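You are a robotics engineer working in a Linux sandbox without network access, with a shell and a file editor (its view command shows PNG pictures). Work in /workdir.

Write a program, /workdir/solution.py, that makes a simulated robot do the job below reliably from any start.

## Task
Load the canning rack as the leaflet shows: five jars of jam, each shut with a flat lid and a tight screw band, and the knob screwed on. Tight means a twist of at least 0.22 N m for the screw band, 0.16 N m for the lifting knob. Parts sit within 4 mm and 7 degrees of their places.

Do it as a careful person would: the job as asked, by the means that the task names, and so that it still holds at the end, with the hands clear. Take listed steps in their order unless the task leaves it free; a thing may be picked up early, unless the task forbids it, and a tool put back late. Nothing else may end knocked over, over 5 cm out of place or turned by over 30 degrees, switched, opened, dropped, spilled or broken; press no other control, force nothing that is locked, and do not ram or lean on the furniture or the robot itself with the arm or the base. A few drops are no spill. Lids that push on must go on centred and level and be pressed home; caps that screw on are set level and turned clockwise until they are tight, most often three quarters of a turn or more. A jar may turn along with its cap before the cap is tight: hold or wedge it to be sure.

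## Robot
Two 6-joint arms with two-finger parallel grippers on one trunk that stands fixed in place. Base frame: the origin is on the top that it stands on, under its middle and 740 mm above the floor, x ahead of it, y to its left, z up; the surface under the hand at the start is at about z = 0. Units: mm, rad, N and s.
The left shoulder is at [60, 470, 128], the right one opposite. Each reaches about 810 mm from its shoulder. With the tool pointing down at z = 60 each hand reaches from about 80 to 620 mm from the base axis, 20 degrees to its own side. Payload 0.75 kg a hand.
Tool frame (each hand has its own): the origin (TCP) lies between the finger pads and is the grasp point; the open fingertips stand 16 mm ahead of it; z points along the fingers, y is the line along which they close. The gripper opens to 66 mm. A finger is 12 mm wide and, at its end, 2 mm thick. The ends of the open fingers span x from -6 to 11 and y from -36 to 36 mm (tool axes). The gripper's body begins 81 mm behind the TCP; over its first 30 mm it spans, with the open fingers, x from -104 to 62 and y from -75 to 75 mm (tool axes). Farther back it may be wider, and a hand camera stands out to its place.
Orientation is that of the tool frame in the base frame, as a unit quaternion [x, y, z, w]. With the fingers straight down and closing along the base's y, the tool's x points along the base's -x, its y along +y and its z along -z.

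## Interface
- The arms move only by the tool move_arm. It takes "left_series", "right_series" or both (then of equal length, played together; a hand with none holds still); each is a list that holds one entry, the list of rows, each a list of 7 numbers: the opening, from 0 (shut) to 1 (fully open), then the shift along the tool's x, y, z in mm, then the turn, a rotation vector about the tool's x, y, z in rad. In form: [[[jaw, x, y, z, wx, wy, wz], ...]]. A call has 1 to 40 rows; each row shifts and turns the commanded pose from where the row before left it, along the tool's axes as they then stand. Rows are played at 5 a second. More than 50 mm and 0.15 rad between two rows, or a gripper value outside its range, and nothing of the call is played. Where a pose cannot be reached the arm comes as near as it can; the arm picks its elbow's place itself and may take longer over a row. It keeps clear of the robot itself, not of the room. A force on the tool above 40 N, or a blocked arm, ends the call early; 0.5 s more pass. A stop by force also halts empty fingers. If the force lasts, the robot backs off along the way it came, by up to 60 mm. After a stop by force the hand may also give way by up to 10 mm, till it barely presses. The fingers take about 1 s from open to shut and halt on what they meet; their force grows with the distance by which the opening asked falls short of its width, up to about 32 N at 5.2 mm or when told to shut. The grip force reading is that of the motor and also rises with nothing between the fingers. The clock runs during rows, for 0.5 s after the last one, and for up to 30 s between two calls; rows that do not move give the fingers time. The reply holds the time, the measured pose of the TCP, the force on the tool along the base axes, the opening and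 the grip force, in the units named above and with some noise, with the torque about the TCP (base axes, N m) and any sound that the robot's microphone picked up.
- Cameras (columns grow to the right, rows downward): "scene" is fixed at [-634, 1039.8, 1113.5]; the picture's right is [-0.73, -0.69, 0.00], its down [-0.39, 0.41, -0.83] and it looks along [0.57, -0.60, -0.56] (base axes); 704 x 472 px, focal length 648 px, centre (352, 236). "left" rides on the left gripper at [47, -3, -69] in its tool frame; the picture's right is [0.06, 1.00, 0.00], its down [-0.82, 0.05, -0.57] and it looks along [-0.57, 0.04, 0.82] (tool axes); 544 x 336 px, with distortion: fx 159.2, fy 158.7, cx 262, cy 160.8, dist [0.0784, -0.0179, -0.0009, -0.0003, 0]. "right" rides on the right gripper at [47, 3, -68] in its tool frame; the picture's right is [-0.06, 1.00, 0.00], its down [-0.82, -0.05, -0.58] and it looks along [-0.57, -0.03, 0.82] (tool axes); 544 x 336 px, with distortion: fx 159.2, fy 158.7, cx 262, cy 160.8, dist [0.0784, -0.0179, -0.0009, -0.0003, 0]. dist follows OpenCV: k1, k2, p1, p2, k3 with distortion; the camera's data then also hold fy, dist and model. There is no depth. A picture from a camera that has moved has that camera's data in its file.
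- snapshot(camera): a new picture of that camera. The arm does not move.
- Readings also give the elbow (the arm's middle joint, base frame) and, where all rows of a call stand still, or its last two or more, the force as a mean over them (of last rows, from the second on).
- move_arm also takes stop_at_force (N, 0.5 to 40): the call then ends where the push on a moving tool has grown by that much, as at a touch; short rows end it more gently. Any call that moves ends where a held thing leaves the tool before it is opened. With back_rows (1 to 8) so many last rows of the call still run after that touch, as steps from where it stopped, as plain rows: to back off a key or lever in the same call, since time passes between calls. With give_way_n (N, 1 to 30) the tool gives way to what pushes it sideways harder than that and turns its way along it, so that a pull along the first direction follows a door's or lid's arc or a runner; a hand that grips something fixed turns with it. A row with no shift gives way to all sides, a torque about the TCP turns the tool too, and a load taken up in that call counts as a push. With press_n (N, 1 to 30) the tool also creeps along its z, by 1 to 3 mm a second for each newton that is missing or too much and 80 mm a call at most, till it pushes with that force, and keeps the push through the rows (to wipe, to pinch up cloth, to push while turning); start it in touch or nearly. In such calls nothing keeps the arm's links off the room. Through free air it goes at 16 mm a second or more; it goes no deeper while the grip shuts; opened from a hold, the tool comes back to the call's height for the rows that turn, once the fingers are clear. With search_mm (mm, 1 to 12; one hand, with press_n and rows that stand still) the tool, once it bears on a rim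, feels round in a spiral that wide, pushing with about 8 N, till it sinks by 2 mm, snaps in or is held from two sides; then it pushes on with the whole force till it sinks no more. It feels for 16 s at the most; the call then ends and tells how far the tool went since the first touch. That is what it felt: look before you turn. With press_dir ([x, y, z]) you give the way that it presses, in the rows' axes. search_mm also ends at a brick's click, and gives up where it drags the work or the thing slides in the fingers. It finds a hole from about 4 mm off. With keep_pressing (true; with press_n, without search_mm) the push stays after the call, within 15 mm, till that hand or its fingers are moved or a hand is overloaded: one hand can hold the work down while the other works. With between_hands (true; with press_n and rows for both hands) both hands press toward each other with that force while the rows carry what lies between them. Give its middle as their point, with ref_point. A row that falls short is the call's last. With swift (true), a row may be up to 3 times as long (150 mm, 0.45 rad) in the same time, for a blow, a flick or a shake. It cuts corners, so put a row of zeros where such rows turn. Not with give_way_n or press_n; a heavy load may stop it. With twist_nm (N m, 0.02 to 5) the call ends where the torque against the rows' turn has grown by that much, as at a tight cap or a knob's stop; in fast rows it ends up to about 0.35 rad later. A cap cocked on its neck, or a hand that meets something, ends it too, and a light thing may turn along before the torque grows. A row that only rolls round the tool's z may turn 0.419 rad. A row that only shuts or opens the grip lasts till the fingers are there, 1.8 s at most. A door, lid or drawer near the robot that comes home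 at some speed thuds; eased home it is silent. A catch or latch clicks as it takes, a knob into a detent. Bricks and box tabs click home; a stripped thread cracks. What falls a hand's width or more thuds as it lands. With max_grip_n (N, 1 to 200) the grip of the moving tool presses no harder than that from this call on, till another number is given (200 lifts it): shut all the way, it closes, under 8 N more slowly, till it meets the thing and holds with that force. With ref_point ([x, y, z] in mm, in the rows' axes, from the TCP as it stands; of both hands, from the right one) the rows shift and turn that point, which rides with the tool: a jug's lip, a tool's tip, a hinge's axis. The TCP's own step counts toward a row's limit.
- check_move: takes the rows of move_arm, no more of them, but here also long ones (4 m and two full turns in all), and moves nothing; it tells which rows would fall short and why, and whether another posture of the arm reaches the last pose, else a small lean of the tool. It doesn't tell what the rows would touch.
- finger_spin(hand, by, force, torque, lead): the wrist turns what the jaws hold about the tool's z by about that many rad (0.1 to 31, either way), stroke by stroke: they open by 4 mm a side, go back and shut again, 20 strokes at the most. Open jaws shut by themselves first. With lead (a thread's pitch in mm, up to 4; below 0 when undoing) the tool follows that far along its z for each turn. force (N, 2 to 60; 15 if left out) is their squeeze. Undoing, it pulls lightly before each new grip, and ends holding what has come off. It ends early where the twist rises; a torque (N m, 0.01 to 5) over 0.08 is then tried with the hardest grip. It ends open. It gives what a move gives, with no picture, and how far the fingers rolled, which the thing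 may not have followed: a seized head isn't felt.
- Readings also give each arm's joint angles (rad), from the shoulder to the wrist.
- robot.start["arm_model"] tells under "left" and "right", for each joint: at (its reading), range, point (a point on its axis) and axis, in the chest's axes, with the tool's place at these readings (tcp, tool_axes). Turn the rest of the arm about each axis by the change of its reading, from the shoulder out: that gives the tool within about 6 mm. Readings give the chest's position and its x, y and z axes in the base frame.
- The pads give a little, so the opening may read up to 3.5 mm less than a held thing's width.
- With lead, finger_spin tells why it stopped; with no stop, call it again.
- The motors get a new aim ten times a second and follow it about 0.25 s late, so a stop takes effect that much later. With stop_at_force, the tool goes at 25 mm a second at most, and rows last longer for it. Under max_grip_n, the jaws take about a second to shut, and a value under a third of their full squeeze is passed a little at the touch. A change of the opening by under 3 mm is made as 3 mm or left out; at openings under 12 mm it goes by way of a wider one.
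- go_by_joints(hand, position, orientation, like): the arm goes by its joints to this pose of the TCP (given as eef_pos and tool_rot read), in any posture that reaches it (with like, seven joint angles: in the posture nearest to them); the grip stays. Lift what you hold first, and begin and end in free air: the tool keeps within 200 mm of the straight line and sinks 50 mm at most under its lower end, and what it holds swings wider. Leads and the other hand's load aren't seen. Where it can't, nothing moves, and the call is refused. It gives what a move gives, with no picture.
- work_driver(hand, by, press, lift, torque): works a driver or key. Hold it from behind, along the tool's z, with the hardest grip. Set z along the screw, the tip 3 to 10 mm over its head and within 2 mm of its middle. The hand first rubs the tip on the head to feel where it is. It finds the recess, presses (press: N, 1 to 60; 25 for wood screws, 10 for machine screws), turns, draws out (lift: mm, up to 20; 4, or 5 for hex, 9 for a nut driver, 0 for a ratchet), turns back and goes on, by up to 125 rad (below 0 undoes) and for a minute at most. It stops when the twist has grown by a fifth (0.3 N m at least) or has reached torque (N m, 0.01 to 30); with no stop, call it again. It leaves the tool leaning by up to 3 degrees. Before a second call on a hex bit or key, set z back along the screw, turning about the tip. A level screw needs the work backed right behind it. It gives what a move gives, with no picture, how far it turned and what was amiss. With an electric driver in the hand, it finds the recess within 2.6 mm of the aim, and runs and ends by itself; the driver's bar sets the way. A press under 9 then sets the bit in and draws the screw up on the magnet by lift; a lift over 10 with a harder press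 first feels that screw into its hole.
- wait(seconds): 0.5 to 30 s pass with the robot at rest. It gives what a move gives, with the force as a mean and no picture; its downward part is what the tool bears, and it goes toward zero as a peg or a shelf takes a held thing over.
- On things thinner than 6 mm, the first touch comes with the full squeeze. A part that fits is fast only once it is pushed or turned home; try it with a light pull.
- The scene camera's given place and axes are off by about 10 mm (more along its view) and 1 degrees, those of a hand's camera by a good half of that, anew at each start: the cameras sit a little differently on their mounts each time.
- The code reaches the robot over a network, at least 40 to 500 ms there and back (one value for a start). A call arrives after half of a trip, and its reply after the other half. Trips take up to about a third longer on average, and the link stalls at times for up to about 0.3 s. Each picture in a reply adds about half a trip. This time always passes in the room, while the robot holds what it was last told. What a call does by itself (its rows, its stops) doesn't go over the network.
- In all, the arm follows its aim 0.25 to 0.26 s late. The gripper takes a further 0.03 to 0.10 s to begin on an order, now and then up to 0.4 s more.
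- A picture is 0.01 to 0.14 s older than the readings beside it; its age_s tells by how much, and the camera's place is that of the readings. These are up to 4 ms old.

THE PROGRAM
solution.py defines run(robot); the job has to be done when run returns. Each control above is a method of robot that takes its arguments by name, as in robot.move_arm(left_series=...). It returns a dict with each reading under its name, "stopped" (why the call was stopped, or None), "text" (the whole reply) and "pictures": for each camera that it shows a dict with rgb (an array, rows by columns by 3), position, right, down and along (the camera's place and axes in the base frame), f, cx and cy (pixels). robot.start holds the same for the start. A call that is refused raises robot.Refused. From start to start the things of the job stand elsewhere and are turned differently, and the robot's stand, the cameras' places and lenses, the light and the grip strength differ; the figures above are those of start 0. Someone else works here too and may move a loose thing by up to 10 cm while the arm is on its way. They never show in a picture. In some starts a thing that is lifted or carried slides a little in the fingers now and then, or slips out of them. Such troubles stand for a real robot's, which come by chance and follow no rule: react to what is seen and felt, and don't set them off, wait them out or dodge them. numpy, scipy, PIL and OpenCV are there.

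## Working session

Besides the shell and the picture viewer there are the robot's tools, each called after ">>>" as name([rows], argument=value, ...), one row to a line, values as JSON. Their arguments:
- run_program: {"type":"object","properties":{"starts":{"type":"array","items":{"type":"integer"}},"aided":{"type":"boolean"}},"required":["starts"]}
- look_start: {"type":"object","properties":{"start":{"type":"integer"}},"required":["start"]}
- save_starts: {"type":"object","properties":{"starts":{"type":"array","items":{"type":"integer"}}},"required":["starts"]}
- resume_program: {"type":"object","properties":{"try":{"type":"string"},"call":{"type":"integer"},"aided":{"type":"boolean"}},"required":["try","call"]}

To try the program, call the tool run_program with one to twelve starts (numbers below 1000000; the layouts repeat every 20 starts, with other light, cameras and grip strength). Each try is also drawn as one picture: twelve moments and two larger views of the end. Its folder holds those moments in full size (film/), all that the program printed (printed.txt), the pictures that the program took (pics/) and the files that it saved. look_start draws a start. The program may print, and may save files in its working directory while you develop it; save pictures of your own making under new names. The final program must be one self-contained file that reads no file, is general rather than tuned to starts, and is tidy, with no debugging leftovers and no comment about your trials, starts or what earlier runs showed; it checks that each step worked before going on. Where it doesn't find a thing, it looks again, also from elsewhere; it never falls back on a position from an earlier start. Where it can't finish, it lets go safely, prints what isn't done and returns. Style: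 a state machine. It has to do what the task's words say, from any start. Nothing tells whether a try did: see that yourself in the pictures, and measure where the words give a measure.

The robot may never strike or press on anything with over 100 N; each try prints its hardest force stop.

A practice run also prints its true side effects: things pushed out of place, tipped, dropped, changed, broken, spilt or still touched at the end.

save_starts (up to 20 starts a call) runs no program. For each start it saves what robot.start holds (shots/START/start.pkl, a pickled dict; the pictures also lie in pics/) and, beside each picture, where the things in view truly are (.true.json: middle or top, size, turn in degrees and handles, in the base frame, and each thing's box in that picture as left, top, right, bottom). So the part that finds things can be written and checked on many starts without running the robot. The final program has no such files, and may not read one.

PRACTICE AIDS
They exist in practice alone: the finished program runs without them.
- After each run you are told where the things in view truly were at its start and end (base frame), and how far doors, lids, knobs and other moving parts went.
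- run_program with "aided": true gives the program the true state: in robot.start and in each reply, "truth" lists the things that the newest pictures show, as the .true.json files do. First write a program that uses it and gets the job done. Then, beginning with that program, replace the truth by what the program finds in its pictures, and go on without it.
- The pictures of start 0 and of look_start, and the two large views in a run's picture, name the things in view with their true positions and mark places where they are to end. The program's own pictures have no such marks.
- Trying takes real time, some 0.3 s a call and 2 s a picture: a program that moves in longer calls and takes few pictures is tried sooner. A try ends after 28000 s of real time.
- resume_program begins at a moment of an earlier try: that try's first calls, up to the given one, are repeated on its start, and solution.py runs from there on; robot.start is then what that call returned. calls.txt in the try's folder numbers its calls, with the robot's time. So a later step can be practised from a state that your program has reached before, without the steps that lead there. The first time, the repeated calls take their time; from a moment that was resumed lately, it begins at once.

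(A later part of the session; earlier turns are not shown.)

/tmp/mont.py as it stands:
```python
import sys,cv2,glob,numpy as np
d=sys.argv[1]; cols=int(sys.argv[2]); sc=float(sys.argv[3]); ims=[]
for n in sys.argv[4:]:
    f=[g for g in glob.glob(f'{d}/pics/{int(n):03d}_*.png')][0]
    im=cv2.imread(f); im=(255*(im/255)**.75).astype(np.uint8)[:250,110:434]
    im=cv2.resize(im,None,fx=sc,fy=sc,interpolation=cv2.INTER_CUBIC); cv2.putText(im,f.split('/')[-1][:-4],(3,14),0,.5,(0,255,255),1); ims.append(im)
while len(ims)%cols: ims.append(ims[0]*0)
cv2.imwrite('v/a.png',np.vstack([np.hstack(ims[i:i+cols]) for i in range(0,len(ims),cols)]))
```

```bash
cd /workdir; cat dev/p2_arm.py; cat dev/full.py; cat dev/res.py; cat dev/build.py
```

```text
# ---------------------------------------------------------------- the arms

JOINTS = [0, 1, 3, 4, 5, 6]
FULL_OPENING = 66.0
WEIGHTS = np.array([1, 1, 1, 200, 200, 200.0])
TRUST = np.array([0.004, 0.004, 0.004, 0.55, 0.55, 0.55])  # of the tool's readings, against those of the joints
STIFFNESS = np.array([43, 265, 227, 10.4, 37, 10.4])  # of the joints, N m per rad
FINE = [1, 3, 4]  # the shoulder, and the two joints that swing the fingers
ELBOW_ROOM = 45.0  # how far out beside its shoulder an elbow may go; there may be a wall


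class Arm:
    """One arm. Poses are true ones: the pictures give the offsets of its joint readings and the place of its foot."""

    def __init__(self, robot, side):
        self.robot, self.side = robot, side
        model = robot.start["arm_model"][side]
        chest = np.array(robot.start["chest position"])
        self.rest = np.array(model["at"])[JOINTS]
        self.limits = np.array(model["range"])[JOINTS]
        self.pivots = np.array(model["point"])[JOINTS] + chest
        self.axes = unit(np.array(model["axis"])[JOINTS])
        self.tool = frame(rot(rotvec(np.array(model["tool_axes"]).T)), np.array(model["tcp"]) + chest)
        self.shoulder = self.pivots[1]
        self.roll_sign = np.sign(self.axes[5] @ self.tool[:3, 2])
        self.offsets, self.foot = np.zeros(6), np.eye(4)
        self.jaw = 1.0
        self.read(robot.start)
        self.aim = self.q + self.lag(self.q).mean(0)

    # ---- kinematics

    def calibrate(self, errors):
        """Takes over the six offsets of the joint readings, and the foot's shift and its tilt about x and y."""
        self.offsets = errors[:6]
        self.foot = reaching(rot([*errors[9:], 0]), self.shoulder, self.shoulder + errors[6:9])

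    def forward(self, q):
        """The tool's pose and Jacobian at these joint angles."""
        turn, shift = self.foot[:3, :3], self.foot[:3, 3]
        axes, pivots = np.empty((6, 3)), np.empty((6, 3))
        for j in range(6):
            axes[j], pivots[j] = turn @ self.axes[j], turn @ self.pivots[j] + shift
            turn = turn @ rot(self.axes[j] * (q[j] - self.rest[j]))
            shift = pivots[j] - turn @ self.pivots[j]
        pose = frame(turn, shift) @ self.tool
        return pose, np.vstack([np.cross(axes, pose[:3, 3] - pivots).T, axes.T])

    def solve(self, pose, q):
        """The joint angles near q that give the pose, or None."""
        q = np.array(q, float)
        for _ in range(30):
            now, jacobian = self.forward(q)
            error = difference(pose, now) * WEIGHTS
            if np.linalg.norm(error) < 0.01:
                return q
            jacobian = jacobian * WEIGHTS[:, None]
            step = np.linalg.solve(jacobian.T @ jacobian + 4 * np.eye(6), jacobian.T @ error)
            q += step * min(1.0, 0.4 / (np.abs(step).max() + 1e-9))
        return None

    def wrist(self, pose):
        """The wrist's place, from the shoulder."""
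        return pose[:3, 3] - 200 * pose[:3, 2] - self.shoulder

    def elbow_out(self, q):
        """How far the elbow stands out beside the shoulder, where it leans back."""
        waist = rot(self.axes[0] * (q[0] - self.rest[0]))
        elbow = waist @ rot(self.axes[1] * (q[1] - self.rest[1])) @ (self.pivots[2] - self.shoulder)
        return elbow[1] * np.sign(self.shoulder[1]) if elbow[:2] @ (waist @ self.wrist(self.tool))[:2] < 0 else 0.0

    def allows(self, q, margin):
        return q is not None and bool((np.abs(q - self.offsets - self.limits.mean(1)) < np.ptp(self.limits, axis=1) / 2 - margin).all())

    def posture(self, pose, bend=1):
        """The elbow-up joint angles for a pose, with the wrist bent down (1) or up (-1); None if out of easy reach."""
        wrist = self.wrist(pose)
        if np.linalg.norm(wrist) > 590 or np.hypot(*wrist[:2]) < 135:
            return None
        q = self.rest * [0, 1, 1, 0, 1, 0]
        q[0] = self.axes[0, 2] * wrap(heading_of(wrist) - heading_of(self.wrist(self.forward(q)[0])))
        q = self.solve(frame(hand_axes(heading_of(wrist)), self.shoulder + wrist - 200 * UP), q)
        if q is None or self.elbow_out(q) > ELBOW_ROOM:
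            return None
        hanging, jacobian = self.forward(q)
        forearm = jacobian[3:, 3]
        was, now = unit(np.cross(forearm, hanging[:3, 2])), bend * unit(np.cross(forearm, pose[:3, 2]))
        q[3] += np.arctan2(np.cross(was, now) @ forearm, was @ now)
        q[4] = bend * angle(forearm, pose[:3, 2])
        q[5] = wrap(q[5] + self.roll_sign * difference(pose, self.forward(q)[0])[3:] @ pose[:3, 2])
        q = self.solve(pose, q)
        return q if self.allows(q, 0.08) else None

    def inched(self, q, point, place):
        """The joint angles that take a point of the tool to the place by the fine joints alone."""
        q = np.array(q)
        for _ in range(4):
            pose, jacobian = self.forward(q)
            slopes = jacobian[:3] + np.cross(jacobian[3:].T, pose[:3, :3] @ point).T
            q[FINE] += np.linalg.solve(slopes[:, FINE], place - apply(pose, point))
        return q

    def lag(self, q):
        """How far each joint's aim lies from the joint while it moves up (row 0) or down (row 1)."""
        far = np.hypot(*self.wrist(self.forward(q)[0])[:2]) - 238
        return 1e-3 * np.array([[2.3, -0.7 - 0.018 * far, -1.0, 3.3, 4.3, 2.5],
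                                [-2.3, -14.0 - 0.081 * far, -16.0, -3.3, -3.5, -2.5]])

    # ---- readings

    def read(self, reply):
        self.reply = reply
        q = np.array(reply[self.side + "_joint angles"])[JOINTS]
        told = frame(Rotation.from_quat(reply[self.side + "_tool_rot"]).as_matrix(), reply[self.side + "_eef_pos"])
        pose, jacobian = self.forward(q)
        weighted = jacobian.T * TRUST ** 2
        self.q = q + np.linalg.solve(weighted @ jacobian + np.eye(6), weighted @ difference(self.foot @ told, pose))
        self.width = float(reply[self.side + "_width"])
        self.twist = float(-told[:3, 2] @ reply[self.side + "_moment"])

    @property
    def pose(self):
        return self.forward(self.q + self.offsets)[0]

    # ---- rows

    def still(self, count):
        return [[self.jaw, 0, 0, 0, 0, 0, 0]] * count

    def steer(self, aim):
        """The rows that take the joints' aim there."""
        start, rows = self.forward(self.aim)[0], []
        gap = difference(self.forward(aim)[0], start)
        count = int(max(1, np.ceil(np.linalg.norm(gap[:3]) / 49), np.ceil(np.linalg.norm(gap[3:]) / 0.148)))
        for i in range(count):
            leg = inv(nudged(start, gap * i / count)) @ nudged(start, gap * (i + 1) / count)
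            rows.append([self.jaw, *leg[:3, 3], *rotvec(leg[:3, :3])])
        self.aim = aim
        return rows

    def roll(self, by, step=0.4):
        """The rows that turn the last joint alone, clockwise for the hand; they end short of its stops."""
        by = self.roll_sign * (np.clip(self.aim[5] + self.roll_sign * by, *self.limits[5] + [0.15, -0.15]) - self.aim[5])
        count = int(max(1, np.ceil(abs(by) / step)))
        self.aim = self.aim + [0, 0, 0, 0, 0, self.roll_sign * by]
        return [[self.jaw, 0, 0, 0, 0, 0, by / count]] * count

    def bear(self, weight):
        """The rows that make the tool, where it stands, press down with this force; 0 eases it."""
        yields = -self.forward(self.q + self.offsets)[1][2] * weight / 1000 / STIFFNESS
        up, down = self.lag(self.q)
        return self.steer(self.q + yields + (up + down) / 2 + np.clip(yields / 0.004, -1, 1) * (up - down) / 2)

    def play(self, rows, **options):
        """Plays the rows; tells whether the arm went all the way."""
        for first in range(0, len(rows), 40):
            series = [[[float(v) for v in row] for row in rows[first:first + 40]]]
            self.read(self.robot.move_arm(**{self.side + "_series": series}, **options))
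            stopped = self.reply["stopped"] or "out of reach" in self.reply["text"]
            if stopped:
                break
        if stopped or np.abs(self.aim - self.q).max() > 0.13:
            up, down = self.q + self.lag(self.q)
            self.aim = np.clip(self.q, down, up)
            return False
        return True

    def set_jaw(self, width, **options):
        self.jaw = float(np.clip(width / FULL_OPENING, 0, 1))
        self.play(self.still(3), **options)

    # ---- moves

    def track(self, poses, step):
        """Joint readings, one set a row, along straight lines through the poses."""
        q, here, track = self.q + self.offsets, self.pose, []
        room = max(ELBOW_ROOM + 6, self.elbow_out(q) + 1)
        for pose, stride in zip(poses, np.broadcast_to(step, len(poses))):
            gap = difference(pose, here)
            count = int(max(1, np.ceil(np.linalg.norm(gap[:3]) / stride), np.ceil(np.linalg.norm(gap[3:]) / 0.12)))
            for i in range(1, count + 1):
                q = self.solve(nudged(here, gap * i / count), q)
                if not self.allows(q, 0) or self.elbow_out(q) > room:
                    raise Trouble(f"the {self.side} arm can't reach {np.round(pose[:3, 3])}")
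                track.append(q - self.offsets)
            here = pose
        return track

    def follow(self, track, free=True, settle=2):
        """Through these joint readings, aiming each joint ahead by its sag and friction.

        In free air, what the joints then lag by corrects the aim, and a move that ends early is trouble.
        """
        rows, start, q, way = [], self.q, self.q, np.zeros(6)
        for goal in track:
            moves = np.abs(goal - q) > 5e-4
            way, q = np.where(moves, np.sign(goal - q), way), np.where(moves, goal, q)
            up, down = q + self.lag(q)
            rows += self.steer(np.where(way > 0, up, np.where(way < 0, down, np.clip(self.aim, down, up))))
        if not self.play(rows + self.still(settle)) and free:
            raise Trouble(f"the {self.side} arm stopped on its way: {self.reply['stopped'] or 'it fell short'}")
        if free and settle:
            up, down = self.q + self.lag(self.q)
            slid = (way != 0) & ((np.abs(self.q - start) > 8e-4) | ((q - self.q) * way > 0))
            self.aim = np.where(slid, self.aim + 0.85 * (np.where(way > 0, up, down) - self.aim), self.aim)

    def move(self, *poses, step=30.0, free=True, settle=2):
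        """Along straight lines through the poses."""
        self.follow(self.track(poses, step), free, settle)

    def inch(self, point, place, free=True):
        """Takes a point of the tool a short way down to the place. No big joint turns round, so friction spoils little."""
        start = apply(self.pose, point)
        shares = np.linspace(0, 1, int(np.linalg.norm(place - start) / 5) + 2)[1:]
        self.follow([self.inched(self.q + self.offsets, point, start + t * (place - start)) - self.offsets for t in shares], free)

    def way_to(self, pose, count):
        """So many poses on the way to a far one, by an even change of the joints."""
        start, goal = self.q + self.offsets, self.posture(pose)
        if goal is None:
            raise Trouble(f"the {self.side} arm can't reach {np.round(pose[:3, 3])}")
        return [self.forward(start + (goal - start) * t)[0] for t in np.linspace(0, 1, count + 1)[1:]]

    def swing_to(self, q):
        """By the joints to another posture, in free air."""
        if q is None:
            raise Trouble(f"the {self.side} arm has no posture for its next place")
        aim = q - self.offsets + self.lag(q).mean(0)
        pose = inv(self.foot) @ self.forward(aim)[0]
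        self.read(self.robot.go_by_joints(hand=self.side, position=pose[:3, 3].tolist(), like=np.insert(aim, 2, 0).tolist(),
                                          orientation=Rotation.from_matrix(pose[:3, :3]).as_quat().tolist()))
        self.aim = aim
        if np.abs(aim - self.q).max() > 0.13:
            self.aim = self.q
            raise Trouble(f"the {self.side} arm didn't get into its posture")

    def settle_at(self, pose, within=0.7, step=15.0):
        """Moves to the pose and takes out what is left of the error."""
        for _ in range(3):
            self.move(pose, step=step)
            if np.linalg.norm(difference(pose, self.pose) * [1, 1, 0.6, 60, 60, 30]) < within:
                break
import sys; sys.path.insert(0,'/workdir/dev')
from exp import *
def run(robot):
    robot=Recorder(robot); job=Job(robot); loop(job,job.fit_cameras,robot); print(' '*2600+'.')
import sys,os; sys.path.insert(0,'/workdir/dev')
from exp import *
CKS={217:'037_start217/ck/380.pkl',204:'034_start204/ck/249.pkl'}
def run(robot):
    robot=Recorder(robot); job,name=load('/workdir/runs/'+CKS[int(os.getcwd().split('start')[-1])],robot)
    for s in job.slots+[job.post]:
        for k,v in vars(Slot(s.place)).items(): s.__dict__.setdefault(k,v)
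    job.loose[LID]=[]; was=sum(s.stage for s in job.slots); n=robot.n
    loop(job,getattr(job,name),robot,stop=lambda j,s:sum(x.stage for x in j.slots)>was or robot.n>n+130); print(' '*2600+'.')
import glob,sys
def core(): return ''.join(open(f).read() for f in sorted(glob.glob('/workdir/dev/p[0-9]_*.py')))
if __name__=='__main__':
    open('/workdir/dev/core.py','w').write(core())
    if len(sys.argv)>1 and sys.argv[1]=='final':
        head=open('/workdir/dev/head.txt').read()
        open('/workdir/solution.py','w').write(head+''.join(l for l in core().splitlines(True) if not l.rstrip().endswith('#dbg')))
```

```bash
cd /workdir; cat dev/exp.py; cat > solution.py <<'E'
import numpy as np
def show(tag, r):
    print(tag, r.get('right_eef_pos'), r.get('right_tool_rot'), r.get('right_width'), r.get('right_finger_force'), r.get('stopped'))
    for t in r.get('truth', []) if isinstance(r.get('truth'), list) else [r.get('truth')]:
        s = str(t)
        if 'lid' in s or 'jar' in s: print('    ', s[:230])
def run(robot):
    show('start', robot.start)
    show('snap', robot.snapshot(camera='right'))
    for i in range(4):
        r = robot.move_arm(right_series=[[[0,0,0,-4,0,0,0]]+[[0,0,0,0,0,0,0]]*2])
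        print('lift', r.get('right_eef_pos'), r.get('right_width'), r.get('stopped'))
        r = robot.snapshot(camera='right')
        if i in (1,3): show('snap', r)
E
```

```text
from harness import *
def tr(robot,near):
    s=''; y={}
    for t in sorted(robot.truth or [],key=lambda t:t['name']):
        m=np.array(t['centre'])
        if (np.linalg.norm(m[:2]-near[:2])<25 or 'rack' in t['name']) and 'lid' not in t['name']: s+=' %s %s y%d t%d'%(t['name'][-4:],m.astype(int),t['yaw'],t['tilt']); y[t['name'][-3:]]=t['yaw']
    return s+(' rel %d'%((y['jar']-y['and'])%360) if 'jar' in y and 'and' in y else '')
def end(robot):
    robot.save(); print('\n'*3+' '*2000)
```

>>> resume_program(try="065_start327", call=350, aided=true)

```text
start 327: the program ran to its end; ended at 585 s after 9 calls; force stops 0; side effects: jam jar0 is still touched; picture: runs/066_start327/film.png
truly, at the start (base frame, mm): canning rack middle [325.0, -65.0, 50.0], turned -90.0 degrees; canning jar middle [233.0, -224.0, 41.0], turned 124.0 degrees; flat lid middle [238.0, 107.0, 19.0], turned 88.0 degrees; canning jar middle [335.0, -242.0, 41.0], turned 92.0 degrees; flat lid middle [322.0, 104.0, 19.0], turned 88.0 degrees; canning jar middle [446.0, -219.0, 41.0], turned 176.0 degrees; flat lid middle [406.0, 100.0, 19.0], turned 88.0 degrees; canning jar middle [199.0, -365.0, 38.0], turned -142.0 degrees; flat lid middle [242.0, 189.0, 19.0], turned 88.0 degrees; canning jar middle [384.0, -366.0, 41.0], turned 69.0 degrees; flat lid middle [326.0, 186.0, 19.0], turned 88.0 degrees; screw band middle [245.0, 271.0, 16.0], turned 88.0 degrees; screw band middle [329.0, 268.0, 16.0], turned 88.0 degrees; screw band middle [413.0, 279.0, 16.0], turned -151.0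 degrees; screw band middle [218.0, 394.0, 12.0], turned -47.0 degrees; screw band middle [337.0, 390.0, 15.0], turned 128.0 degrees
truly, at the end (base frame, mm): canning rack middle [207.0, -51.0, 50.0], turned -115.0 degrees; canning jar middle [251.0, -6.0, 48.0], turned 125.0 degrees; flat lid middle [271.0, -80.0, 72.0], turned 81.0 degrees; canning jar middle [174.0, 11.0, 39.0], turned -175.0 degrees; flat lid middle [139.0, -64.0, 72.0], turned 69.0 degrees; canning jar middle [271.0, -81.0, 39.0], turned -134.0 degrees; flat lid middle [277.0, 40.0, 24.0], turned 125.0 degrees; canning jar middle [139.0, -64.0, 39.0], turned 32.0 degrees; flat lid middle [242.0, 189.0, 19.0], turned 88.0 degrees; canning jar middle [199.0, -120.0, 39.0], turned 129.0 degrees; flat lid middle [199.0, -119.0, 72.0], turned 79.0 degrees; screw band middle [245.0, 271.0, 16.0], turned 88.0 degrees; screw band middle [329.0, 268.0, 16.0], turned 88.0 degrees; screw band middle [413.0, 279.0, 16.0], turned -151.0 degrees; screw band middle [218.0, 394.0, 12.0], turned -47.0 degrees; screw band middle [337.0, 390.0, 15.0], turned 128.0 degrees
lt': 0, 'foot_top_z': [6.0, 72.0]}
     {'name': 'flat lid', 'centre': [145.0, -57.0, 72.0], 'size': [50.0, 50.0, 5.0], 'yaw': 71.0, 'tilt': 0, 'foot_top_z': [70.0, 75.0]}
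     {'name': 'canning jar', 'centre': [277.0, -68.0, 39.0], 'size': [55.0, 55.0, 66.0], 'yaw': -132.0, 'tilt': 0, 'foot_top_z': [6.0, 72.0]}
     {'name': 'flat lid', 'centre': [277.0, 40.0, 24.0], 'size': [50.0, 50.0, 5.0], 'yaw': 125.0, 'tilt': 78, 'foot_top_z': [-9.0, 58.0]}
     {'name': 'canning jar', 'centre': [145.0, -57.0, 39.0], 'size': [55.0, 55.0, 66.0], 'yaw': 34.0, 'tilt': 0, 'foot_top_z': [6.0, 72.0]}
     {'name': 'flat lid', 'centre': [242.0, 189.0, 19.0], 'size': [50.0, 50.0, 5.0], 'yaw': 88.0, 'tilt': 0, 'foot_top_z': [16.0, 21.0]}
     {'name': 'canning jar', 'centre': [208.0, -110.0, 39.0], 'size': [55.0, 55.0, 66.0], 'yaw': 131.0, 'tilt': 0, 'foot_top_z': [6.0, 72.0]}
     {'name': 'flat lid', 'centre': [207.0, -110.0, 72.0], 'size': [50.0, 50.0, 5.0], 'yaw': 82.0, 'tilt': 0, 'foot_top_z': [70.0, 75.0]}
lift [252.1, 17.0, 94.4] 4.8 None
lift [251.4, 14.6, 95.6] 4.1 None
snap None None None None None
     {'name': 'canning jar', 'centre': [251.0, -6.0, 48.0], 'size': [55.0, 55.0, 66.0], 'yaw': 125.0, 'tilt': 13, 'foot_top_z': [8.0, 88.0]}
     {'name': 'flat lid', 'centre': [271.0, -80.0, 72.0], 'size': [50.0, 50.0, 5.0], 'yaw': 81.0, 'tilt': 0, 'foot_top_z': [70.0, 75.0]}
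     {'name': 'canning jar', 'centre': [174.0, 11.0, 39.0], 'size': [55.0, 55.0, 66.0], 'yaw': -175.0, 'tilt': 0, 'foot_top_z': [6.0, 72.0]}
     {'name': 'flat lid', 'centre': [139.0, -64.0, 72.0], 'size': [50.0, 50.0, 5.0], 'yaw': 69.0, 'tilt': 0, 'foot_top_z': [70.0, 75.0]}
     {'name': 'canning jar', 'centre': [271.0, -81.0, 39.0], 'size': [55.0, 55.0, 66.0], 'yaw': -134.0, 'tilt': 0, 'foot_top_z': [6.0, 72.0]}
     {'name': 'flat lid', 'centre': [277.0, 40.0, 24.0], 'size': [50.0, 50.0, 5.0], 'yaw': 125.0, 'tilt': 78, 'foot_top_z': [-9.0, 58.0]}
     {'name': 'canning jar', 'centre': [139.0, -64.0, 39.0], 'size': [55.0, 55.0, 66.0], 'yaw': 32.0, 'tilt': 0, 'foot_top_z': [6.0, 72.0]}
     {'name': 'flat lid', 'centre': [242.0, 189.0, 19.0], 'size': [50.0, 50.0, 5.0], 'yaw': 88.0, 'tilt': 0, 'foot_top_z': [16.0, 21.0]}
     {'name': 'canning jar', 'centre': [199.0, -120.0, 39.0], 'size': [55.0, 55.0, 66.0], 'yaw': 129.0, 'tilt': 0, 'foot_top_z': [6.0, 72.0]}
     {'name': 'flat lid', 'centre': [199.0, -119.0, 72.0], 'size': [50.0, 50.0, 5.0], 'yaw': 79.0, 'tilt': 0, 'foot_top_z': [70.0, 75.0]}
```

```bash
cd /workdir; cp dev/final_065.py solution.py; head -20 runs/066_start327/printed.txt | cut -c1-200; ls runs/066_start327/pics; python3 /tmp/mont.py runs/066_start327 3 1.8 $(ls runs/066_start327/pics/*right.png | sed 's/.*\///' | awk -F_ '{print $1+0}' | tail -5)
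```

```text
start [250.9, 15.8, 87.4] [0.975, -0.221, -0.002, -0.017] 47.6 10.1 None
     {'name': 'canning jar', 'centre': [258.0, 9.0, 39.0], 'size': [55.0, 55.0, 66.0], 'yaw': 128.0, 'tilt': 0, 'foot_top_z': [6.0, 72.0]}
     {'name': 'flat lid', 'centre': [278.0, -67.0, 72.0], 'size': [50.0, 50.0, 5.0], 'yaw': 83.0, 'tilt': 0, 'foot_top_z': [70.0, 75.0]}
     {'name': 'canning jar', 'centre': [177.0, 19.0, 39.0], 'size': [55.0, 55.0, 66.0], 'yaw': -173.0, 'tilt': 0, 'foot_top_z': [6.0, 72.0]}
     {'name': 'flat lid', 'centre': [145.0, -57.0, 72.0], 'size': [50.0, 50.0, 5.0], 'yaw': 71.0, 'tilt': 0, 'foot_top_z': [70.0, 75.0]}
     {'name': 'canning jar', 'centre': [277.0, -68.0, 39.0], 'size': [55.0, 55.0, 66.0], 'yaw': -132.0, 'tilt': 0, 'foot_top_z': [6.0, 72.0]}
     {'name': 'flat lid', 'centre': [277.0, 40.0, 24.0], 'size': [50.0, 50.0, 5.0], 'yaw': 125.0, 'tilt': 78, 'foot_top_z': [-9.0, 58.0]}
     {'name': 'canning jar', 'centre': [145.0, -57.0, 39.0], 'size': [55.0, 55.0, 66.0], 'yaw': 34.0, 'tilt': 0, 'foot_top_z': [6.0, 72.0]}
     {'name': 'flat lid', 'centre': [242.0, 189.0, 19.0], 'size': [50.0, 50.0, 5.0], 'yaw': 88.0, 'tilt': 0, 'foot_top_z': [16.0, 21.0]}
     {'name': 'canning jar', 'centre': [208.0, -110.0, 39.0], 'size': [55.0, 55.0, 66.0], 'yaw': 131.0, 'tilt': 0, 'foot_top_z': [6.0, 72.0]}
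     {'name': 'flat lid', 'centre': [207.0, -110.0, 72.0], 'size': [50.0, 50.0, 5.0], 'yaw': 82.0, 'tilt': 0, 'foot_top_z': [70.0, 75.0]}
snap None None None None None
     {'name': 'canning jar', 'centre': [258.0, 9.0, 39.0], 'size': [55.0, 55.0, 66.0], 'yaw': 128.0, 'tilt': 0, 'foot_top_z': [6.0, 72.0]}
     {'name': 'flat lid', 'centre': [278.0, -67.0, 72.0], 'size': [50.0, 50.0, 5.0], 'yaw': 83.0, 'tilt': 0, 'foot_top_z': [70.0, 75.0]}
     {'name': 'canning jar', 'centre': [177.0, 19.0, 39.0], 'size': [55.0, 55.0, 66.0], 'yaw': -173.0, 'tilt': 0, 'foot_top_z': [6.0, 72.0]}
     {'name': 'flat lid', 'centre': [145.0, -57.0, 72.0], 'size': [50.0, 50.0, 5.0], 'yaw': 71.0, 'tilt': 0, 'foot_top_z': [70.0, 75.0]}
     {'name': 'canning jar', 'centre': [277.0, -68.0, 39.0], 'size': [55.0, 55.0, 66.0], 'yaw': -132.0, 'tilt': 0, 'foot_top_z': [6.0, 72.0]}
     {'name': 'flat lid', 'centre': [277.0, 40.0, 24.0], 'size': [50.0, 50.0, 5.0], 'yaw': 125.0, 'tilt': 78, 'foot_top_z': [-9.0, 58.0]}
     {'name': 'canning jar', 'centre': [145.0, -57.0, 39.0], 'size': [55.0, 55.0, 66.0], 'yaw': 34.0, 'tilt': 0, 'foot_top_z': [6.0, 72.0]}
     {'name': 'flat lid', 'centre': [242.0, 189.0, 19.0], 'size': [50.0, 50.0, 5.0], 'yaw': 88.0, 'tilt': 0, 'foot_top_z': [16.0, 21.0]}
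397_right.json
397_right.png
399_right.json
399_right.png
401_right.json
401_right.png
403_right.json
403_right.png
405_right.json
405_right.png
```

View /workdir/v/a.png

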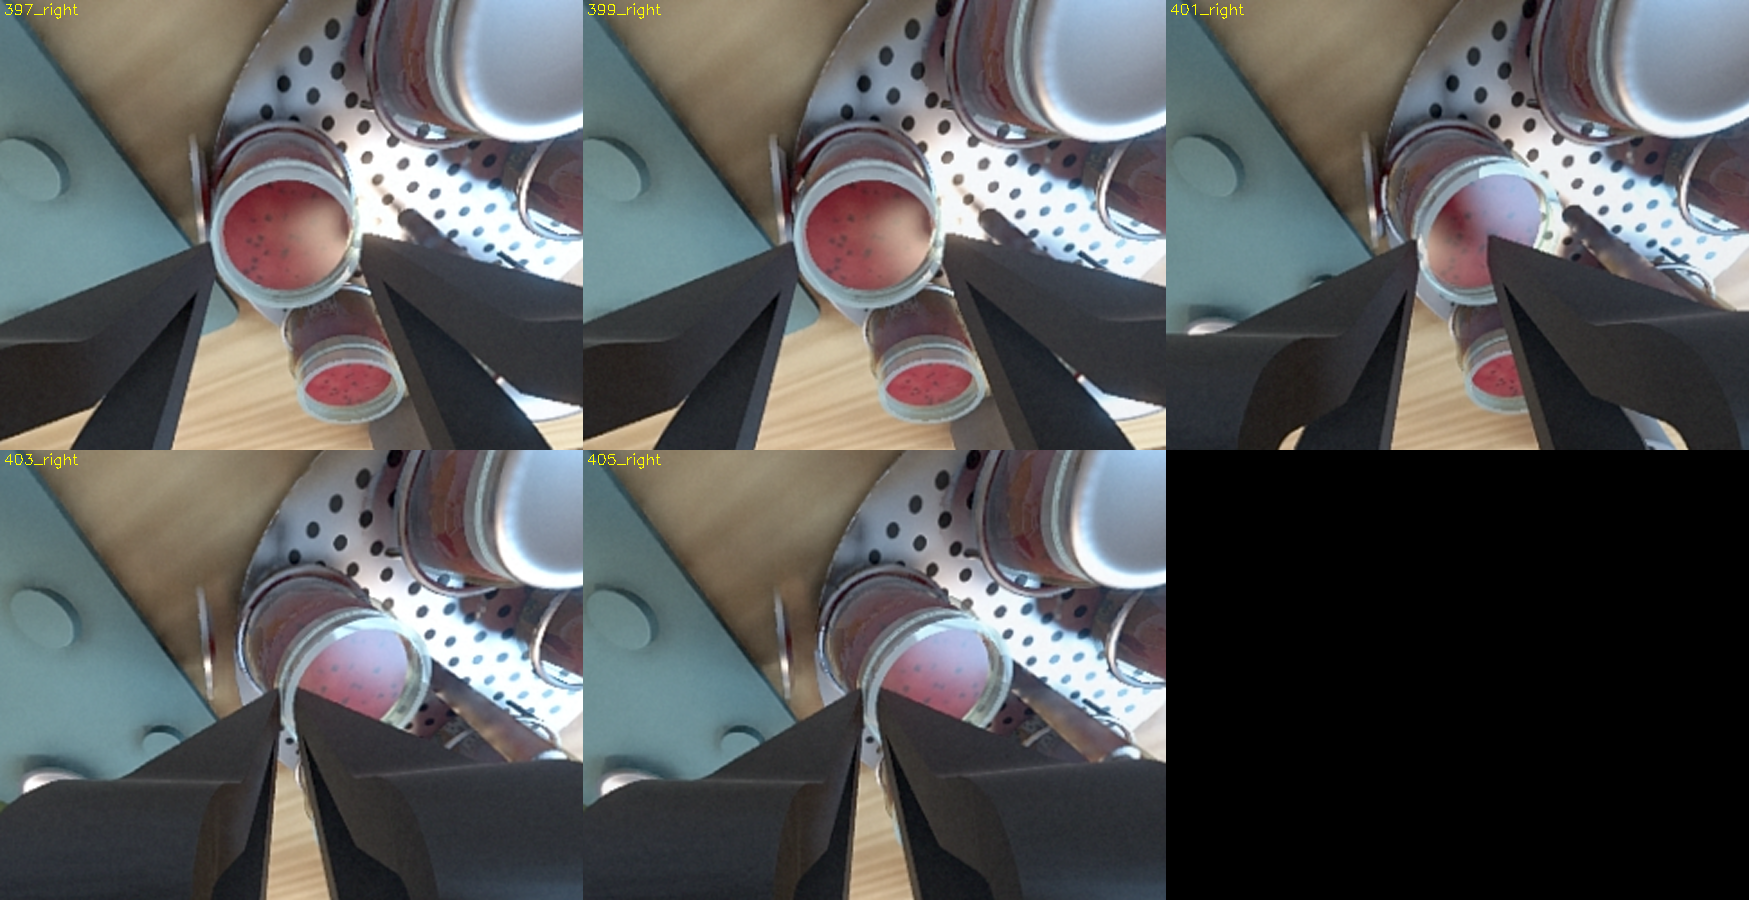

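```bash
cd /workdir; ls dev | tr '\n' ' '; ls runs | grep -E '^03[0-2]'; for d in runs/030_* runs/031_*; do echo == $d; grep -vE '^      |^\s*$' $d/printed.txt | cut -c1-150 | head -40; done; cat > solution.py <<'E'
def show(tag, r):
    print(tag, r.get('right_eef_pos'), r.get('right_width'), r.get('right_finger_force'), r.get('stopped'))
    for t in r.get('truth', []):
        if abs(t['centre'][0]-262)<45 and abs(t['centre'][1]-15)<45: print('    ', t['name'], t['centre'], t['tilt'])
def run(robot):
    show('start', robot.start)
    show('snap', robot.snapshot(camera='right'))
    for w in (54, 49, 44, 35, 25, 10):
        r = robot.move_arm(right_series=[[[w/66,0,0,0,0,0,0]]*3], max_grip_n=12)
        print(w, r['right_width'], r['right_finger_force'])
        show('snap', robot.snapshot(camera='right'))
E
```

```text
__pycache__ again.py again.txt aims.py bias.py build.py calib.py core.py data.py dettest.py dims.py downstat.py drop.py dropsum.py dry.py e1.py ed.py exp.py fallentest.py final_033.py final_043.py final_052.py final_058.py final_061.py final_065.py final_candidate.py findtest.py finger.pkl fingerba.py fric.py full.py geo.py harness.py head.txt heldstat.py hues.py ins.py jars.py kin.py kinfit.pkl kinfit.py kinobs.pkl knobset.py knobtest.py kt1.pkl kt1.py kt2.py kt3.py lagdata.py lagfit.py layouts.pkl lib0.py lidR.npy liddata.py lidshow.py lidstat.py lidtest.py lidview.py mounts.pkl movetest.py nomtest.py nomtest2.py offsets.pkl old10 old11 old12 old13 old14 old15 old16 old6 old7 old8 old9 old_job.txt p1_base.py p2_arm.py p3_view.py p4_things.py p5_hand.py p6_job.py pics.py pr.sh probe.py rack0.py rack1.py rack2.py rackposes.pkl racks.pkl racktest.py rec.py release.py replay.py res.py routetest.py sheet.py sightfit.py sightfit2.py sights.pkl sightset.py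 slips.py sm.sh stray.py t1.py t2.py t263.py t274.py t274b.py t274c.py t274d.py t274e.py t274f.py t3.py t4.py t5.py t6.py twiststat.py upset.py vis0.py wants.py 030_start182
031_start182
032_start182
== runs/030_start182
[199] find lid 4 t=358
Traceback (most recent call last):
  File "/workdir/dev/harness.py", line 26, in loop
    state=job.step(state)
  File "/workdir/dev/core.py", line 2011, in step
    return state()
  File "/workdir/dev/core.py", line 1579, in find
    kind, hand = self.kind, self.hand
AttributeError: 'Job' object has no attribute 'hand'. Did you mean: 'hands'?
== runs/031_start182
[199] find lid 4 t=358
    guess [308.07 180.48  21.79] [0.02 0.01 1.  ] 0.32 -0.8619718992478672
[204] pick lid 4 t=368
    near [308.  180.8  20.5] [ 0.01 -0.01  1.  ] 0.94 1.00 0.32
    at [-0.04  0.35  0.3 ] [-0.01  0.01  0.  ]
    held [ 1.1 -0.3 12.5] [-0.28 -0.01 -0.96] 0.85 was [ 0.8  0.  11.9] [-0.31 -0.   -0.95] 49.0
[215] place lid 4 t=386
    carry [ 63.  54.  65.  97. 107. 107. 108. 106. 109.] 0.0
    held [ 0.7  0.2 13.3] [-0.27 -0.   -0.96] 0.83 was [ 1.1 -0.3 12.5] [-0.28 -0.01 -0.96] 49.0
    rack 24 [ 0.35 -2.13  1.89 -0.    0.    0.  ]
[225] inspect lid 4 t=407
    placed [ 201.6 -111.8   78.8] [ 0.02 -5.99  2.16 -0.04  0.  ] 0.59 1.00 jam 0.051
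[226] centre_lid lid 4 t=407
    look lid [ 199.8 -106.5   76.1] [-1.26 -1.3   0.07 -0.04 -0.05] 0.55 1.00
    rack 54 [-0.47  0.42  0.56  0.   -0.    0.  ]
    look lid [ 198.  -109.1   77. ] [-3.1  -3.99  0.98  0.03  0.04] 0.62 1.00
    squeeze 49.0 [-1.26 -2.52 -4.92]
    squeeze 52.1 [-1.21 -3.13 -2.65]
[243] inspect lid 4 t=452
    placed [ 202.4 -109.8   78.5] [ 0.75 -3.96  1.91 -0.04 -0.  ] 0.74 1.00 jam 0.000
[246] centre_lid lid 4 t=458
    look lid [ 197.8 -108.9   76.1] [-3.26 -3.7   0.13 -0.03  0.03] 0.32 1.00
    rack 53 [-0.4   0.39  0.41  0.   -0.    0.  ]
    look lid [ 198.3 -108.3   76.5] [-2.78 -3.18  0.46  0.03  0.05] 0.55 1.00
    rack 47 [-0.91  0.73  0.54 -0.    0.    0.  ]
    look lid [ 201.8 -107.7   76.1] [ 0.65 -2.57  0.09  0.05  0.  ] 0.68 1.00
    squeeze 48.8 [ 0.93 -1.92 -3.73]
    squeeze 52.1 [ 0.68 -0.55 -3.58]
[269] inspect lid 4 t=515
    placed [ 202.4 -109.1   78.6] [ 0.73 -3.23  1.98 -0.04 -0.  ] 0.77 1.00 jam 0.000
[272] plan lid 4 t=521
[272] find lid 0 t=521
    guess [311.   100.46  21.83] [-0.01  0.    1.  ] 0.24 -1.1738473385575459
[275] pick lid 0 t=525
    near [311.7  98.4  21. ] [0.02 0.01 1.  ] 0.81 1.00 0.24
    at [0.09 0.41 0.17] [-0.   -0.01  0.  ]
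    held [ 1.2 -0.3 11.5] [-0.21 -0.01 -0.98] 0.91 was [ 0.7  0.  10.9] [-0.24  0.   -0.97] 49.0
[283] place lid 0 t=538
    carry [ 63.  95. 106. 106. 106.] 0.0
    held [ 1.  -0.2 12. ] [-0.19 -0.   -0.98] 0.62 was [ 1.2 -0.3 11.5] [-0.21 -0.01 -0.98] 49.0
```

>>> resume_program(try="065_start327", call=333, aided=true)

```text
start 327: the program ran to its end; ended at 552 s after 13 calls; force stops 0; side effects: jam lid2 is still touched; picture: runs/067_start327/film.png
truly, at the start (base frame, mm): canning rack middle [325.0, -65.0, 50.0], turned -90.0 degrees; canning jar middle [233.0, -224.0, 41.0], turned 124.0 degrees; flat lid middle [238.0, 107.0, 19.0], turned 88.0 degrees; canning jar middle [335.0, -242.0, 41.0], turned 92.0 degrees; flat lid middle [322.0, 104.0, 19.0], turned 88.0 degrees; canning jar middle [446.0, -219.0, 41.0], turned 176.0 degrees; flat lid middle [406.0, 100.0, 19.0], turned 88.0 degrees; canning jar middle [199.0, -365.0, 38.0], turned -142.0 degrees; flat lid middle [242.0, 189.0, 19.0], turned 88.0 degrees; canning jar middle [384.0, -366.0, 41.0], turned 69.0 degrees; flat lid middle [326.0, 186.0, 19.0], turned 88.0 degrees; screw band middle [245.0, 271.0, 16.0], turned 88.0 degrees; screw band middle [329.0, 268.0, 16.0], turned 88.0 degrees; screw band middle [413.0, 279.0, 16.0], turned -151.0 degrees; screw band middle [218.0, 394.0, 12.0], turned -47.0 degrees; screw band middle [337.0, 390.0, 15.0], turned 128.0 degrees
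truly, at the end (base frame, mm): canning rack middle [212.0, -42.0, 50.0], turned -113.0 degrees; canning jar middle [257.0, 11.0, 39.0], turned 141.0 degrees; flat lid middle [278.0, -68.0, 72.0], turned 83.0 degrees; canning jar middle [177.0, 19.0, 39.0], turned -173.0 degrees; flat lid middle [145.0, -58.0, 72.0], turned 71.0 degrees; canning jar middle [277.0, -68.0, 39.0], turned -132.0 degrees; flat lid middle [257.0, 11.0, 72.0], turned 73.0 degrees; canning jar middle [145.0, -57.0, 39.0], turned 34.0 degrees; flat lid middle [242.0, 189.0, 19.0], turned 88.0 degrees; canning jar middle [207.0, -110.0, 39.0], turned 131.0 degrees; flat lid middle [207.0, -110.0, 72.0], turned 82.0 degrees; screw band middle [245.0, 271.0, 16.0], turned 88.0 degrees; screw band middle [329.0, 268.0, 16.0], turned 88.0 degrees; screw band middle [413.0, 279.0, 16.0], turned -151.0 degrees; screw band middle [218.0, 394.0, 12.0], turned -47.0 degrees; screw band middle [337.0, 390.0, 15.0], turned 128.0 degrees
start [250.9, 16.4, 91.8] 66.0 0.0 None
     canning jar [257.0, 11.0, 39.0] 0
     flat lid [257.0, 12.0, 72.0] 0
snap None None None None
     canning jar [257.0, 11.0, 39.0] 0
     flat lid [257.0, 12.0, 72.0] 0
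54 53.6 0.1
snap None None None None
     canning jar [257.0, 11.0, 39.0] 0
     flat lid [257.0, 12.0, 72.0] 0
49 50.6 0.1
snap None None None None
     canning jar [257.0, 11.0, 39.0] 0
     flat lid [257.0, 11.0, 72.0] 0
44 48.8 9.2
snap None None None None
     canning jar [257.0, 11.0, 39.0] 0
     flat lid [257.0, 11.0, 72.0] 0
35 48.8 9.9
snap None None None None
     canning jar [257.0, 11.0, 39.0] 0
     flat lid [257.0, 11.0, 72.0] 0
25 48.8 9.7
snap None None None None
     canning jar [257.0, 11.0, 39.0] 0
     flat lid [257.0, 11.0, 72.0] 0
10 48.8 9.6
snap None None None None
     canning jar [257.0, 11.0, 39.0] 0
     flat lid [257.0, 11.0, 72.0] 0
```

```bash
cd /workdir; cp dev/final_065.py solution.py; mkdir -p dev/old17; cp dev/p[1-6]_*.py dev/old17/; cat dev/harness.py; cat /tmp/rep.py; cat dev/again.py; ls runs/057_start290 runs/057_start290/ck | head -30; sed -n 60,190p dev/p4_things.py
```

```text
"""dev only: runs a Job with checkpoints; resumes from a checkpoint"""
import sys,pickle,traceback,time,os,json; sys.path.insert(0,'/workdir/dev')
import core
from core import *
from rec import Recorder
np.set_printoptions(precision=2,suppress=True,linewidth=200)
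KINDS={k.name:k for k in (JAR,LID,BAND,KNOB,SEAL,CUP)}
class P(pickle.Pickler):
    def persistent_id(s,o):
        if isinstance(o,Recorder): return 'robot'
        if isinstance(o,Kind): return o.name
def save(job,state,robot):
    os.makedirs('ck',exist_ok=True); P(open('ck/%03d.pkl'%robot.n,'wb')).dump((job,state.__name__ if state else None))
def load(path,robot):
    class U(pickle.Unpickler):
        def persistent_load(s,i): return robot if i=='robot' else KINDS[i]
    job,name=U(open(path,'rb')).load()
    if robot is not None: robot.n=int(os.path.basename(path)[:-4])
    return job,name
def loop(job,state,robot,stop=None):
    try:
        while state:
            save(job,state,robot); print('[%d] %s'%(robot.n,state.__name__),job.kind.name if job.kind else '',job.slots.index(job.slot) if job.slot in job.slots else '','t=%.0f'%max(h.reply['time'] for h in job.hands.values()),flush=True)
            if stop and stop(job,state): break
            robot.tag=state.__name__
            state=job.step(state)
        save(job,state,robot); print('[%d] end'%robot.n,[s.stage for s in job.slots],job.post.stage)
    except Exception: traceback.print_exc(file=sys.stdout)
    finally: robot.save()
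import sys,glob,io,contextlib,re; sys.path.insert(0,'/workdir/dev')
from exp import *
from rec import read_log
class Stop(Exception): pass
class Replay:
    class Refused(Exception): pass
    def __init__(s,log): s.log=log; s.start=log[0][2]; s.n=0; s.by={k['n']:r for _,k,r in log[1:]}
    def __getattr__(s,name):
        def g(**k): s.n+=1; return s.by[s.n]
        return g
real=Hand.check_hold; ims=[]
def run(d,cks):
    log=read_log(d)
    for ck in cks:
        rb=Replay(log); job,name=load('%s/ck/%03d.pkl'%(d,ck),rb); job.berth=job.rack; res=[]
        def ch(self,view):
            real(self,view); lid=raised(job.rim(job.slot,self),2.5)
            uv=view.project(RADIAL*np.reshape([5,10,15,20],(-1,1,1)),lid).reshape(-1,2)
            res.append('shown %.2f '%view.shows(uv).mean()+' '.join('%s %.2f'%(c,share_of(view,c,lid,[5,10,15,20])) for c in ('steel','jam','glossy jam'))+' up %.0f'%((self.pose@self.held)[2,3]-lid[2,3])); raise Stop
        Hand.check_hold=ch
        with contextlib.redirect_stdout(io.StringIO()):
            try: getattr(job,name)()
            except Stop: pass
        print(d[-12:],ck,name,res)
run('runs/062_start290',[378])
for d in sorted(glob.glob('runs/057_*'))[:6]:
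    run(d,[int(m) for m in re.findall(r'\[(\d+)\] place band',open(d+'/printed.txt').read())])
"""dev only: a seated band is taken off its jar again, and the next one counts as not going on though it is on"""
import sys,os; sys.path.insert(0,'/workdir/dev')
from exp import *
import inspect as ins, textwrap, core
def run(robot):
    robot=Recorder(robot); job,name=load('/workdir/runs/057_start290/ck/378.pkl',robot)
    job.berth=job.rack; job.stuck=0
    src=textwrap.dedent(ins.getsource(Job.hook_on)).replace("if band[2, 3] > seat[2, 3] + 5 or","if FORCE.pop() or band[2, 3] > seat[2, 3] + 5 or")
    core.FORCE=[0]*9+[1,1,1]; ns={}; exec(src,vars(core),ns); Job.hook_on=ns['hook_on']
    job.thing=job.seat; n=sum(s.stage for s in job.slots)
    loop(job,job.pick,robot,stop=lambda j,s:s.__name__=='tighten'); print(' '*2600+'.')
runs/057_start290:
calls.txt
ck
film
film.png
pics
printed.txt
rec.stream
solution.py

runs/057_start290/ck:
000.pkl
012.pkl
035.pkl
056.pkl
058.pkl
070.pkl
082.pkl
083.pkl
085.pkl
098.pkl
108.pkl
109.pkl
111.pkl
121.pkl
133.pkl
134.pkl
136.pkl
148.pkl
158.pkl
KNOB_PARTS = [hull((13.5, 0), (15.5, -2), (15.5, -12), (8, -17)), hull((8, -17), (8, -26))]  # head and stem
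JAR_PARTS = [hull((24.5, -63)), hull((24.5, -62), (24.5, -16)), hull((24.5, -15), (24.5, 0)), hull((20, -4))]  # foot, jam, neck, mouth


def colour_edges(view, uv, normals, reach):
    """Where the colour first leaves the background's, along each normal; and whether it does so clearly."""
    for span, softness in ((reach, 12.0), (1.0, 1e3)):
        places, steps = across(uv, normals, span)
        colours = sample(view.rgb, places) @ OPPONENT
        gap = np.linalg.norm(colours - colours[:, :3].mean(1, keepdims=True), axis=2)
        offsets, rise = steepest(gap * softness / (gap + softness), steps, span)
        uv = uv + offsets[:, None] * normals
    return uv, rise > 3.0


def search_outline(kind, views, guess, spread):
    """The nudge of the guess, out of many random ones, that lays the outline on the strongest edges."""
    draws, middle, scatter = np.random.default_rng(0), np.zeros(6), np.diag(spread ** 2)
    for gap in (4.0, 3.0, 2.5, 2.0, 1.5):
        tries = draws.multivariate_normal(middle, scatter, 250)
        turns = Rotation.from_rotvec(tries[:, 3:]).as_matrix() @ guess[:3, :3]
        scores = -0.004 * ((tries / spread) ** 2).sum(1)
        for view in views:
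            points, _, normals, tints = kind.outline(view, nudged(guess, middle))
            uv = view.project(points @ turns.transpose(0, 2, 1) + (guess[:3, 3] + tries[:, :3])[:, None])
            within, without = uv + gap * normals, uv - gap * normals
            contrast = np.linalg.norm((sample(view.rgb, within) - sample(view.rgb, without)) @ OPPONENT, axis=2)
            colour = view.colours[kind.colour]
            marks = contrast / (contrast + 20) + 0.5 * tints * (sample(colour, within) - sample(colour, without))
            scores += marks.sum(1) / max(len(points), 20) / len(views)
        best = tries[np.argsort(-scores)[:20]]
        middle, scatter = best.mean(0), 1.5 * np.cov(best.T) + np.diag((0.04 * spread) ** 2)
    return middle


def fit_thing(kind, views, guess, spread, search=True):
    """The pose near the guess that fits the outline in these views, and the share of the outline that bears it out."""
    spread = np.r_[spread, 1e-6]
    x = search_outline(kind, views, guess, spread) if search else np.zeros(6)

    def misfit(x):
        pose = nudged(guess, x)
        return np.concatenate([((view.project(points, pose) - uv) * normals).sum(1) for view, points, uv, normals in edges])

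    for reach in (3, 2, 1.5):
        edges, count = [], 0
        for view in views:
            points, uv, normals, _ = kind.outline(view, nudged(guess, x))
            uv, clear = colour_edges(view, uv, normals, reach)
            edges.append((view, points[clear], uv[clear], normals[clear]))
            count += len(points)
        if count < 25:
            return guess, 0.0
        x = fit(misfit, x, spread, 0.25 * reach, 3)
    return nudged(guess, x), float((np.abs(misfit(x)) < 0.7).sum() / max(count, 45))


def fit_standing(kind, view, guess, spread, slant):
    """Fits a thing that may stand tilted. One view can feign a tilt, so an upright fit goes first if it is as good."""
    straight = fit_thing(kind, [view], upright(guess), [spread, spread, spread, 0.02, 0.02])
    tilted = fit_thing(kind, [view], guess, [spread, spread, spread, slant, slant])
    return tilted if tilted[1] > straight[1] + 0.04 and angle(tilted[0][:3, 2], UP) < 0.55 else straight


def dark_edges(view, middle):
    """Seen from above round a place: cells whose sum over a shape is the length of its outline that is dark within."""
    shade, seen, _ = view.plan(np.log(view.grey + 5), middle - 36, middle + 35.5, middle[2], 1.0)
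    slopes = np.array(np.gradient(blur(shade, 1.2))) * seen
    slopes /= np.linalg.norm(slopes, axis=0) + 0.03
    return np.gradient(slopes[0], axis=0) + np.gradient(slopes[1], axis=1)


def tilted_axes(tilt, way):
    """The axes of a thing whose top is tilted toward a heading."""
    return rot(tilt * np.cross(UP, level(way)))


def paint(parts, pose, eye, middle, size):
    """Seen from above round a place: for each cell, the number (from 1) of the part that the eye sees there, or 0."""
    shape = np.zeros((size, size), np.uint8)
    sights = [apply(pose, part) - eye for part in parts]
    for k in np.argsort([-np.linalg.norm(rays.mean(0)) for rays in sights]):
        cells = (eye + sights[k] * (middle[2] - eye[2]) / sights[k][:, 2:] - middle + size / 2)[:, 1::-1]
        cv2.fillConvexPoly(shape, cv2.convexHull((16 * cells).astype(np.int32)), int(k) + 1, shift=4)
    return shape


def best_rest(match, middle, depth, starts, spread, rounds):
    """The pose that matches best, and how well, by a random search from each (tilt, way); its middle lies at this depth."""
    def pose_of(x):
        return reaching(tilted_axes(*x[3:]), -depth * UP, middle + x[:3])

    draws, fits = np.random.default_rng(0), []
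    for tilt, way in starts:
        x = np.array([0, 0, 0, tilt, way])
        for width in np.geomspace(1, 0.1, rounds):
            x = max([x, *(x + width * np.array(spread) * draws.normal(size=(30, 5)))], key=lambda v: match(pose_of(v)))
        fits.append((pose_of(x), match(pose_of(x)) - 0.01 * tilt))
    return max(fits, key=lambda f: f[1])


def fit_knob(views, middle):
    """The pose of the knob near a place, whichever way up it rests, and the share of its outline that shows there."""
    patches, several = [(view.eye, dark_edges(view, middle)) for view in views], len(views) > 1

    def match(pose):
        shapes = [(paint(KNOB_PARTS, pose, eye, middle, len(edges)) > 0, edges) for eye, edges in patches]
        return np.mean([edges[shape].sum() / (3.8 * np.sqrt(shape.sum() + 50)) for shape, edges in shapes])

    starts = [(0, 0), (np.pi, 0), *product((1.1, LYING[KNOB]), np.arange(0, 6, np.pi / 4))]
    return best_rest(match, middle, 10, starts, [5, 5, 4 * several, 0, 0.4], 24 if several else 4)


def jar_marks(view, middle):
    """Seen from above round a place: how each cell speaks for the background and for each part of a jar."""
    jam, seen, _ = view.plan(view.colours["glossy jam"], middle - 60, middle + 59.5, middle[2], 1.0)
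    blue = view.plan(np.log(view.rgb[..., 2] + 5), middle - 60, middle + 59.5, middle[2], 1.0)[0]
    pale = np.clip((blue - np.median(blue[jam < 0.5])) / 0.3, 0, 1)
    return seen * np.array([0 * jam, jam / 2, 2 * jam - 1, pale * (1 - jam) - jam, 2 * jam - 1])


def fit_fallen_jar(views, middle):
    """The pose of a jar that lies or leans near a place, and how much of it the colours bear out."""
    patches, several = [(view.eye, jar_marks(view, middle)) for view in views], len(views) > 1

    def match(pose):
        shapes = [(paint(JAR_PARTS, pose, eye, middle, marks.shape[1]), marks) for eye, marks in patches]
        return np.mean([np.take_along_axis(marks, shape[None], 0).sum() for shape, marks in shapes]) / 2800

    starts = product((0.7, LYING[JAR]), np.arange(0, 6, np.pi / 3))
    return best_rest(match, middle, JAR.height / 2, starts, [7, 7, 5 * several, 0.15 * several, 0.4], 20 if several else 6)
```

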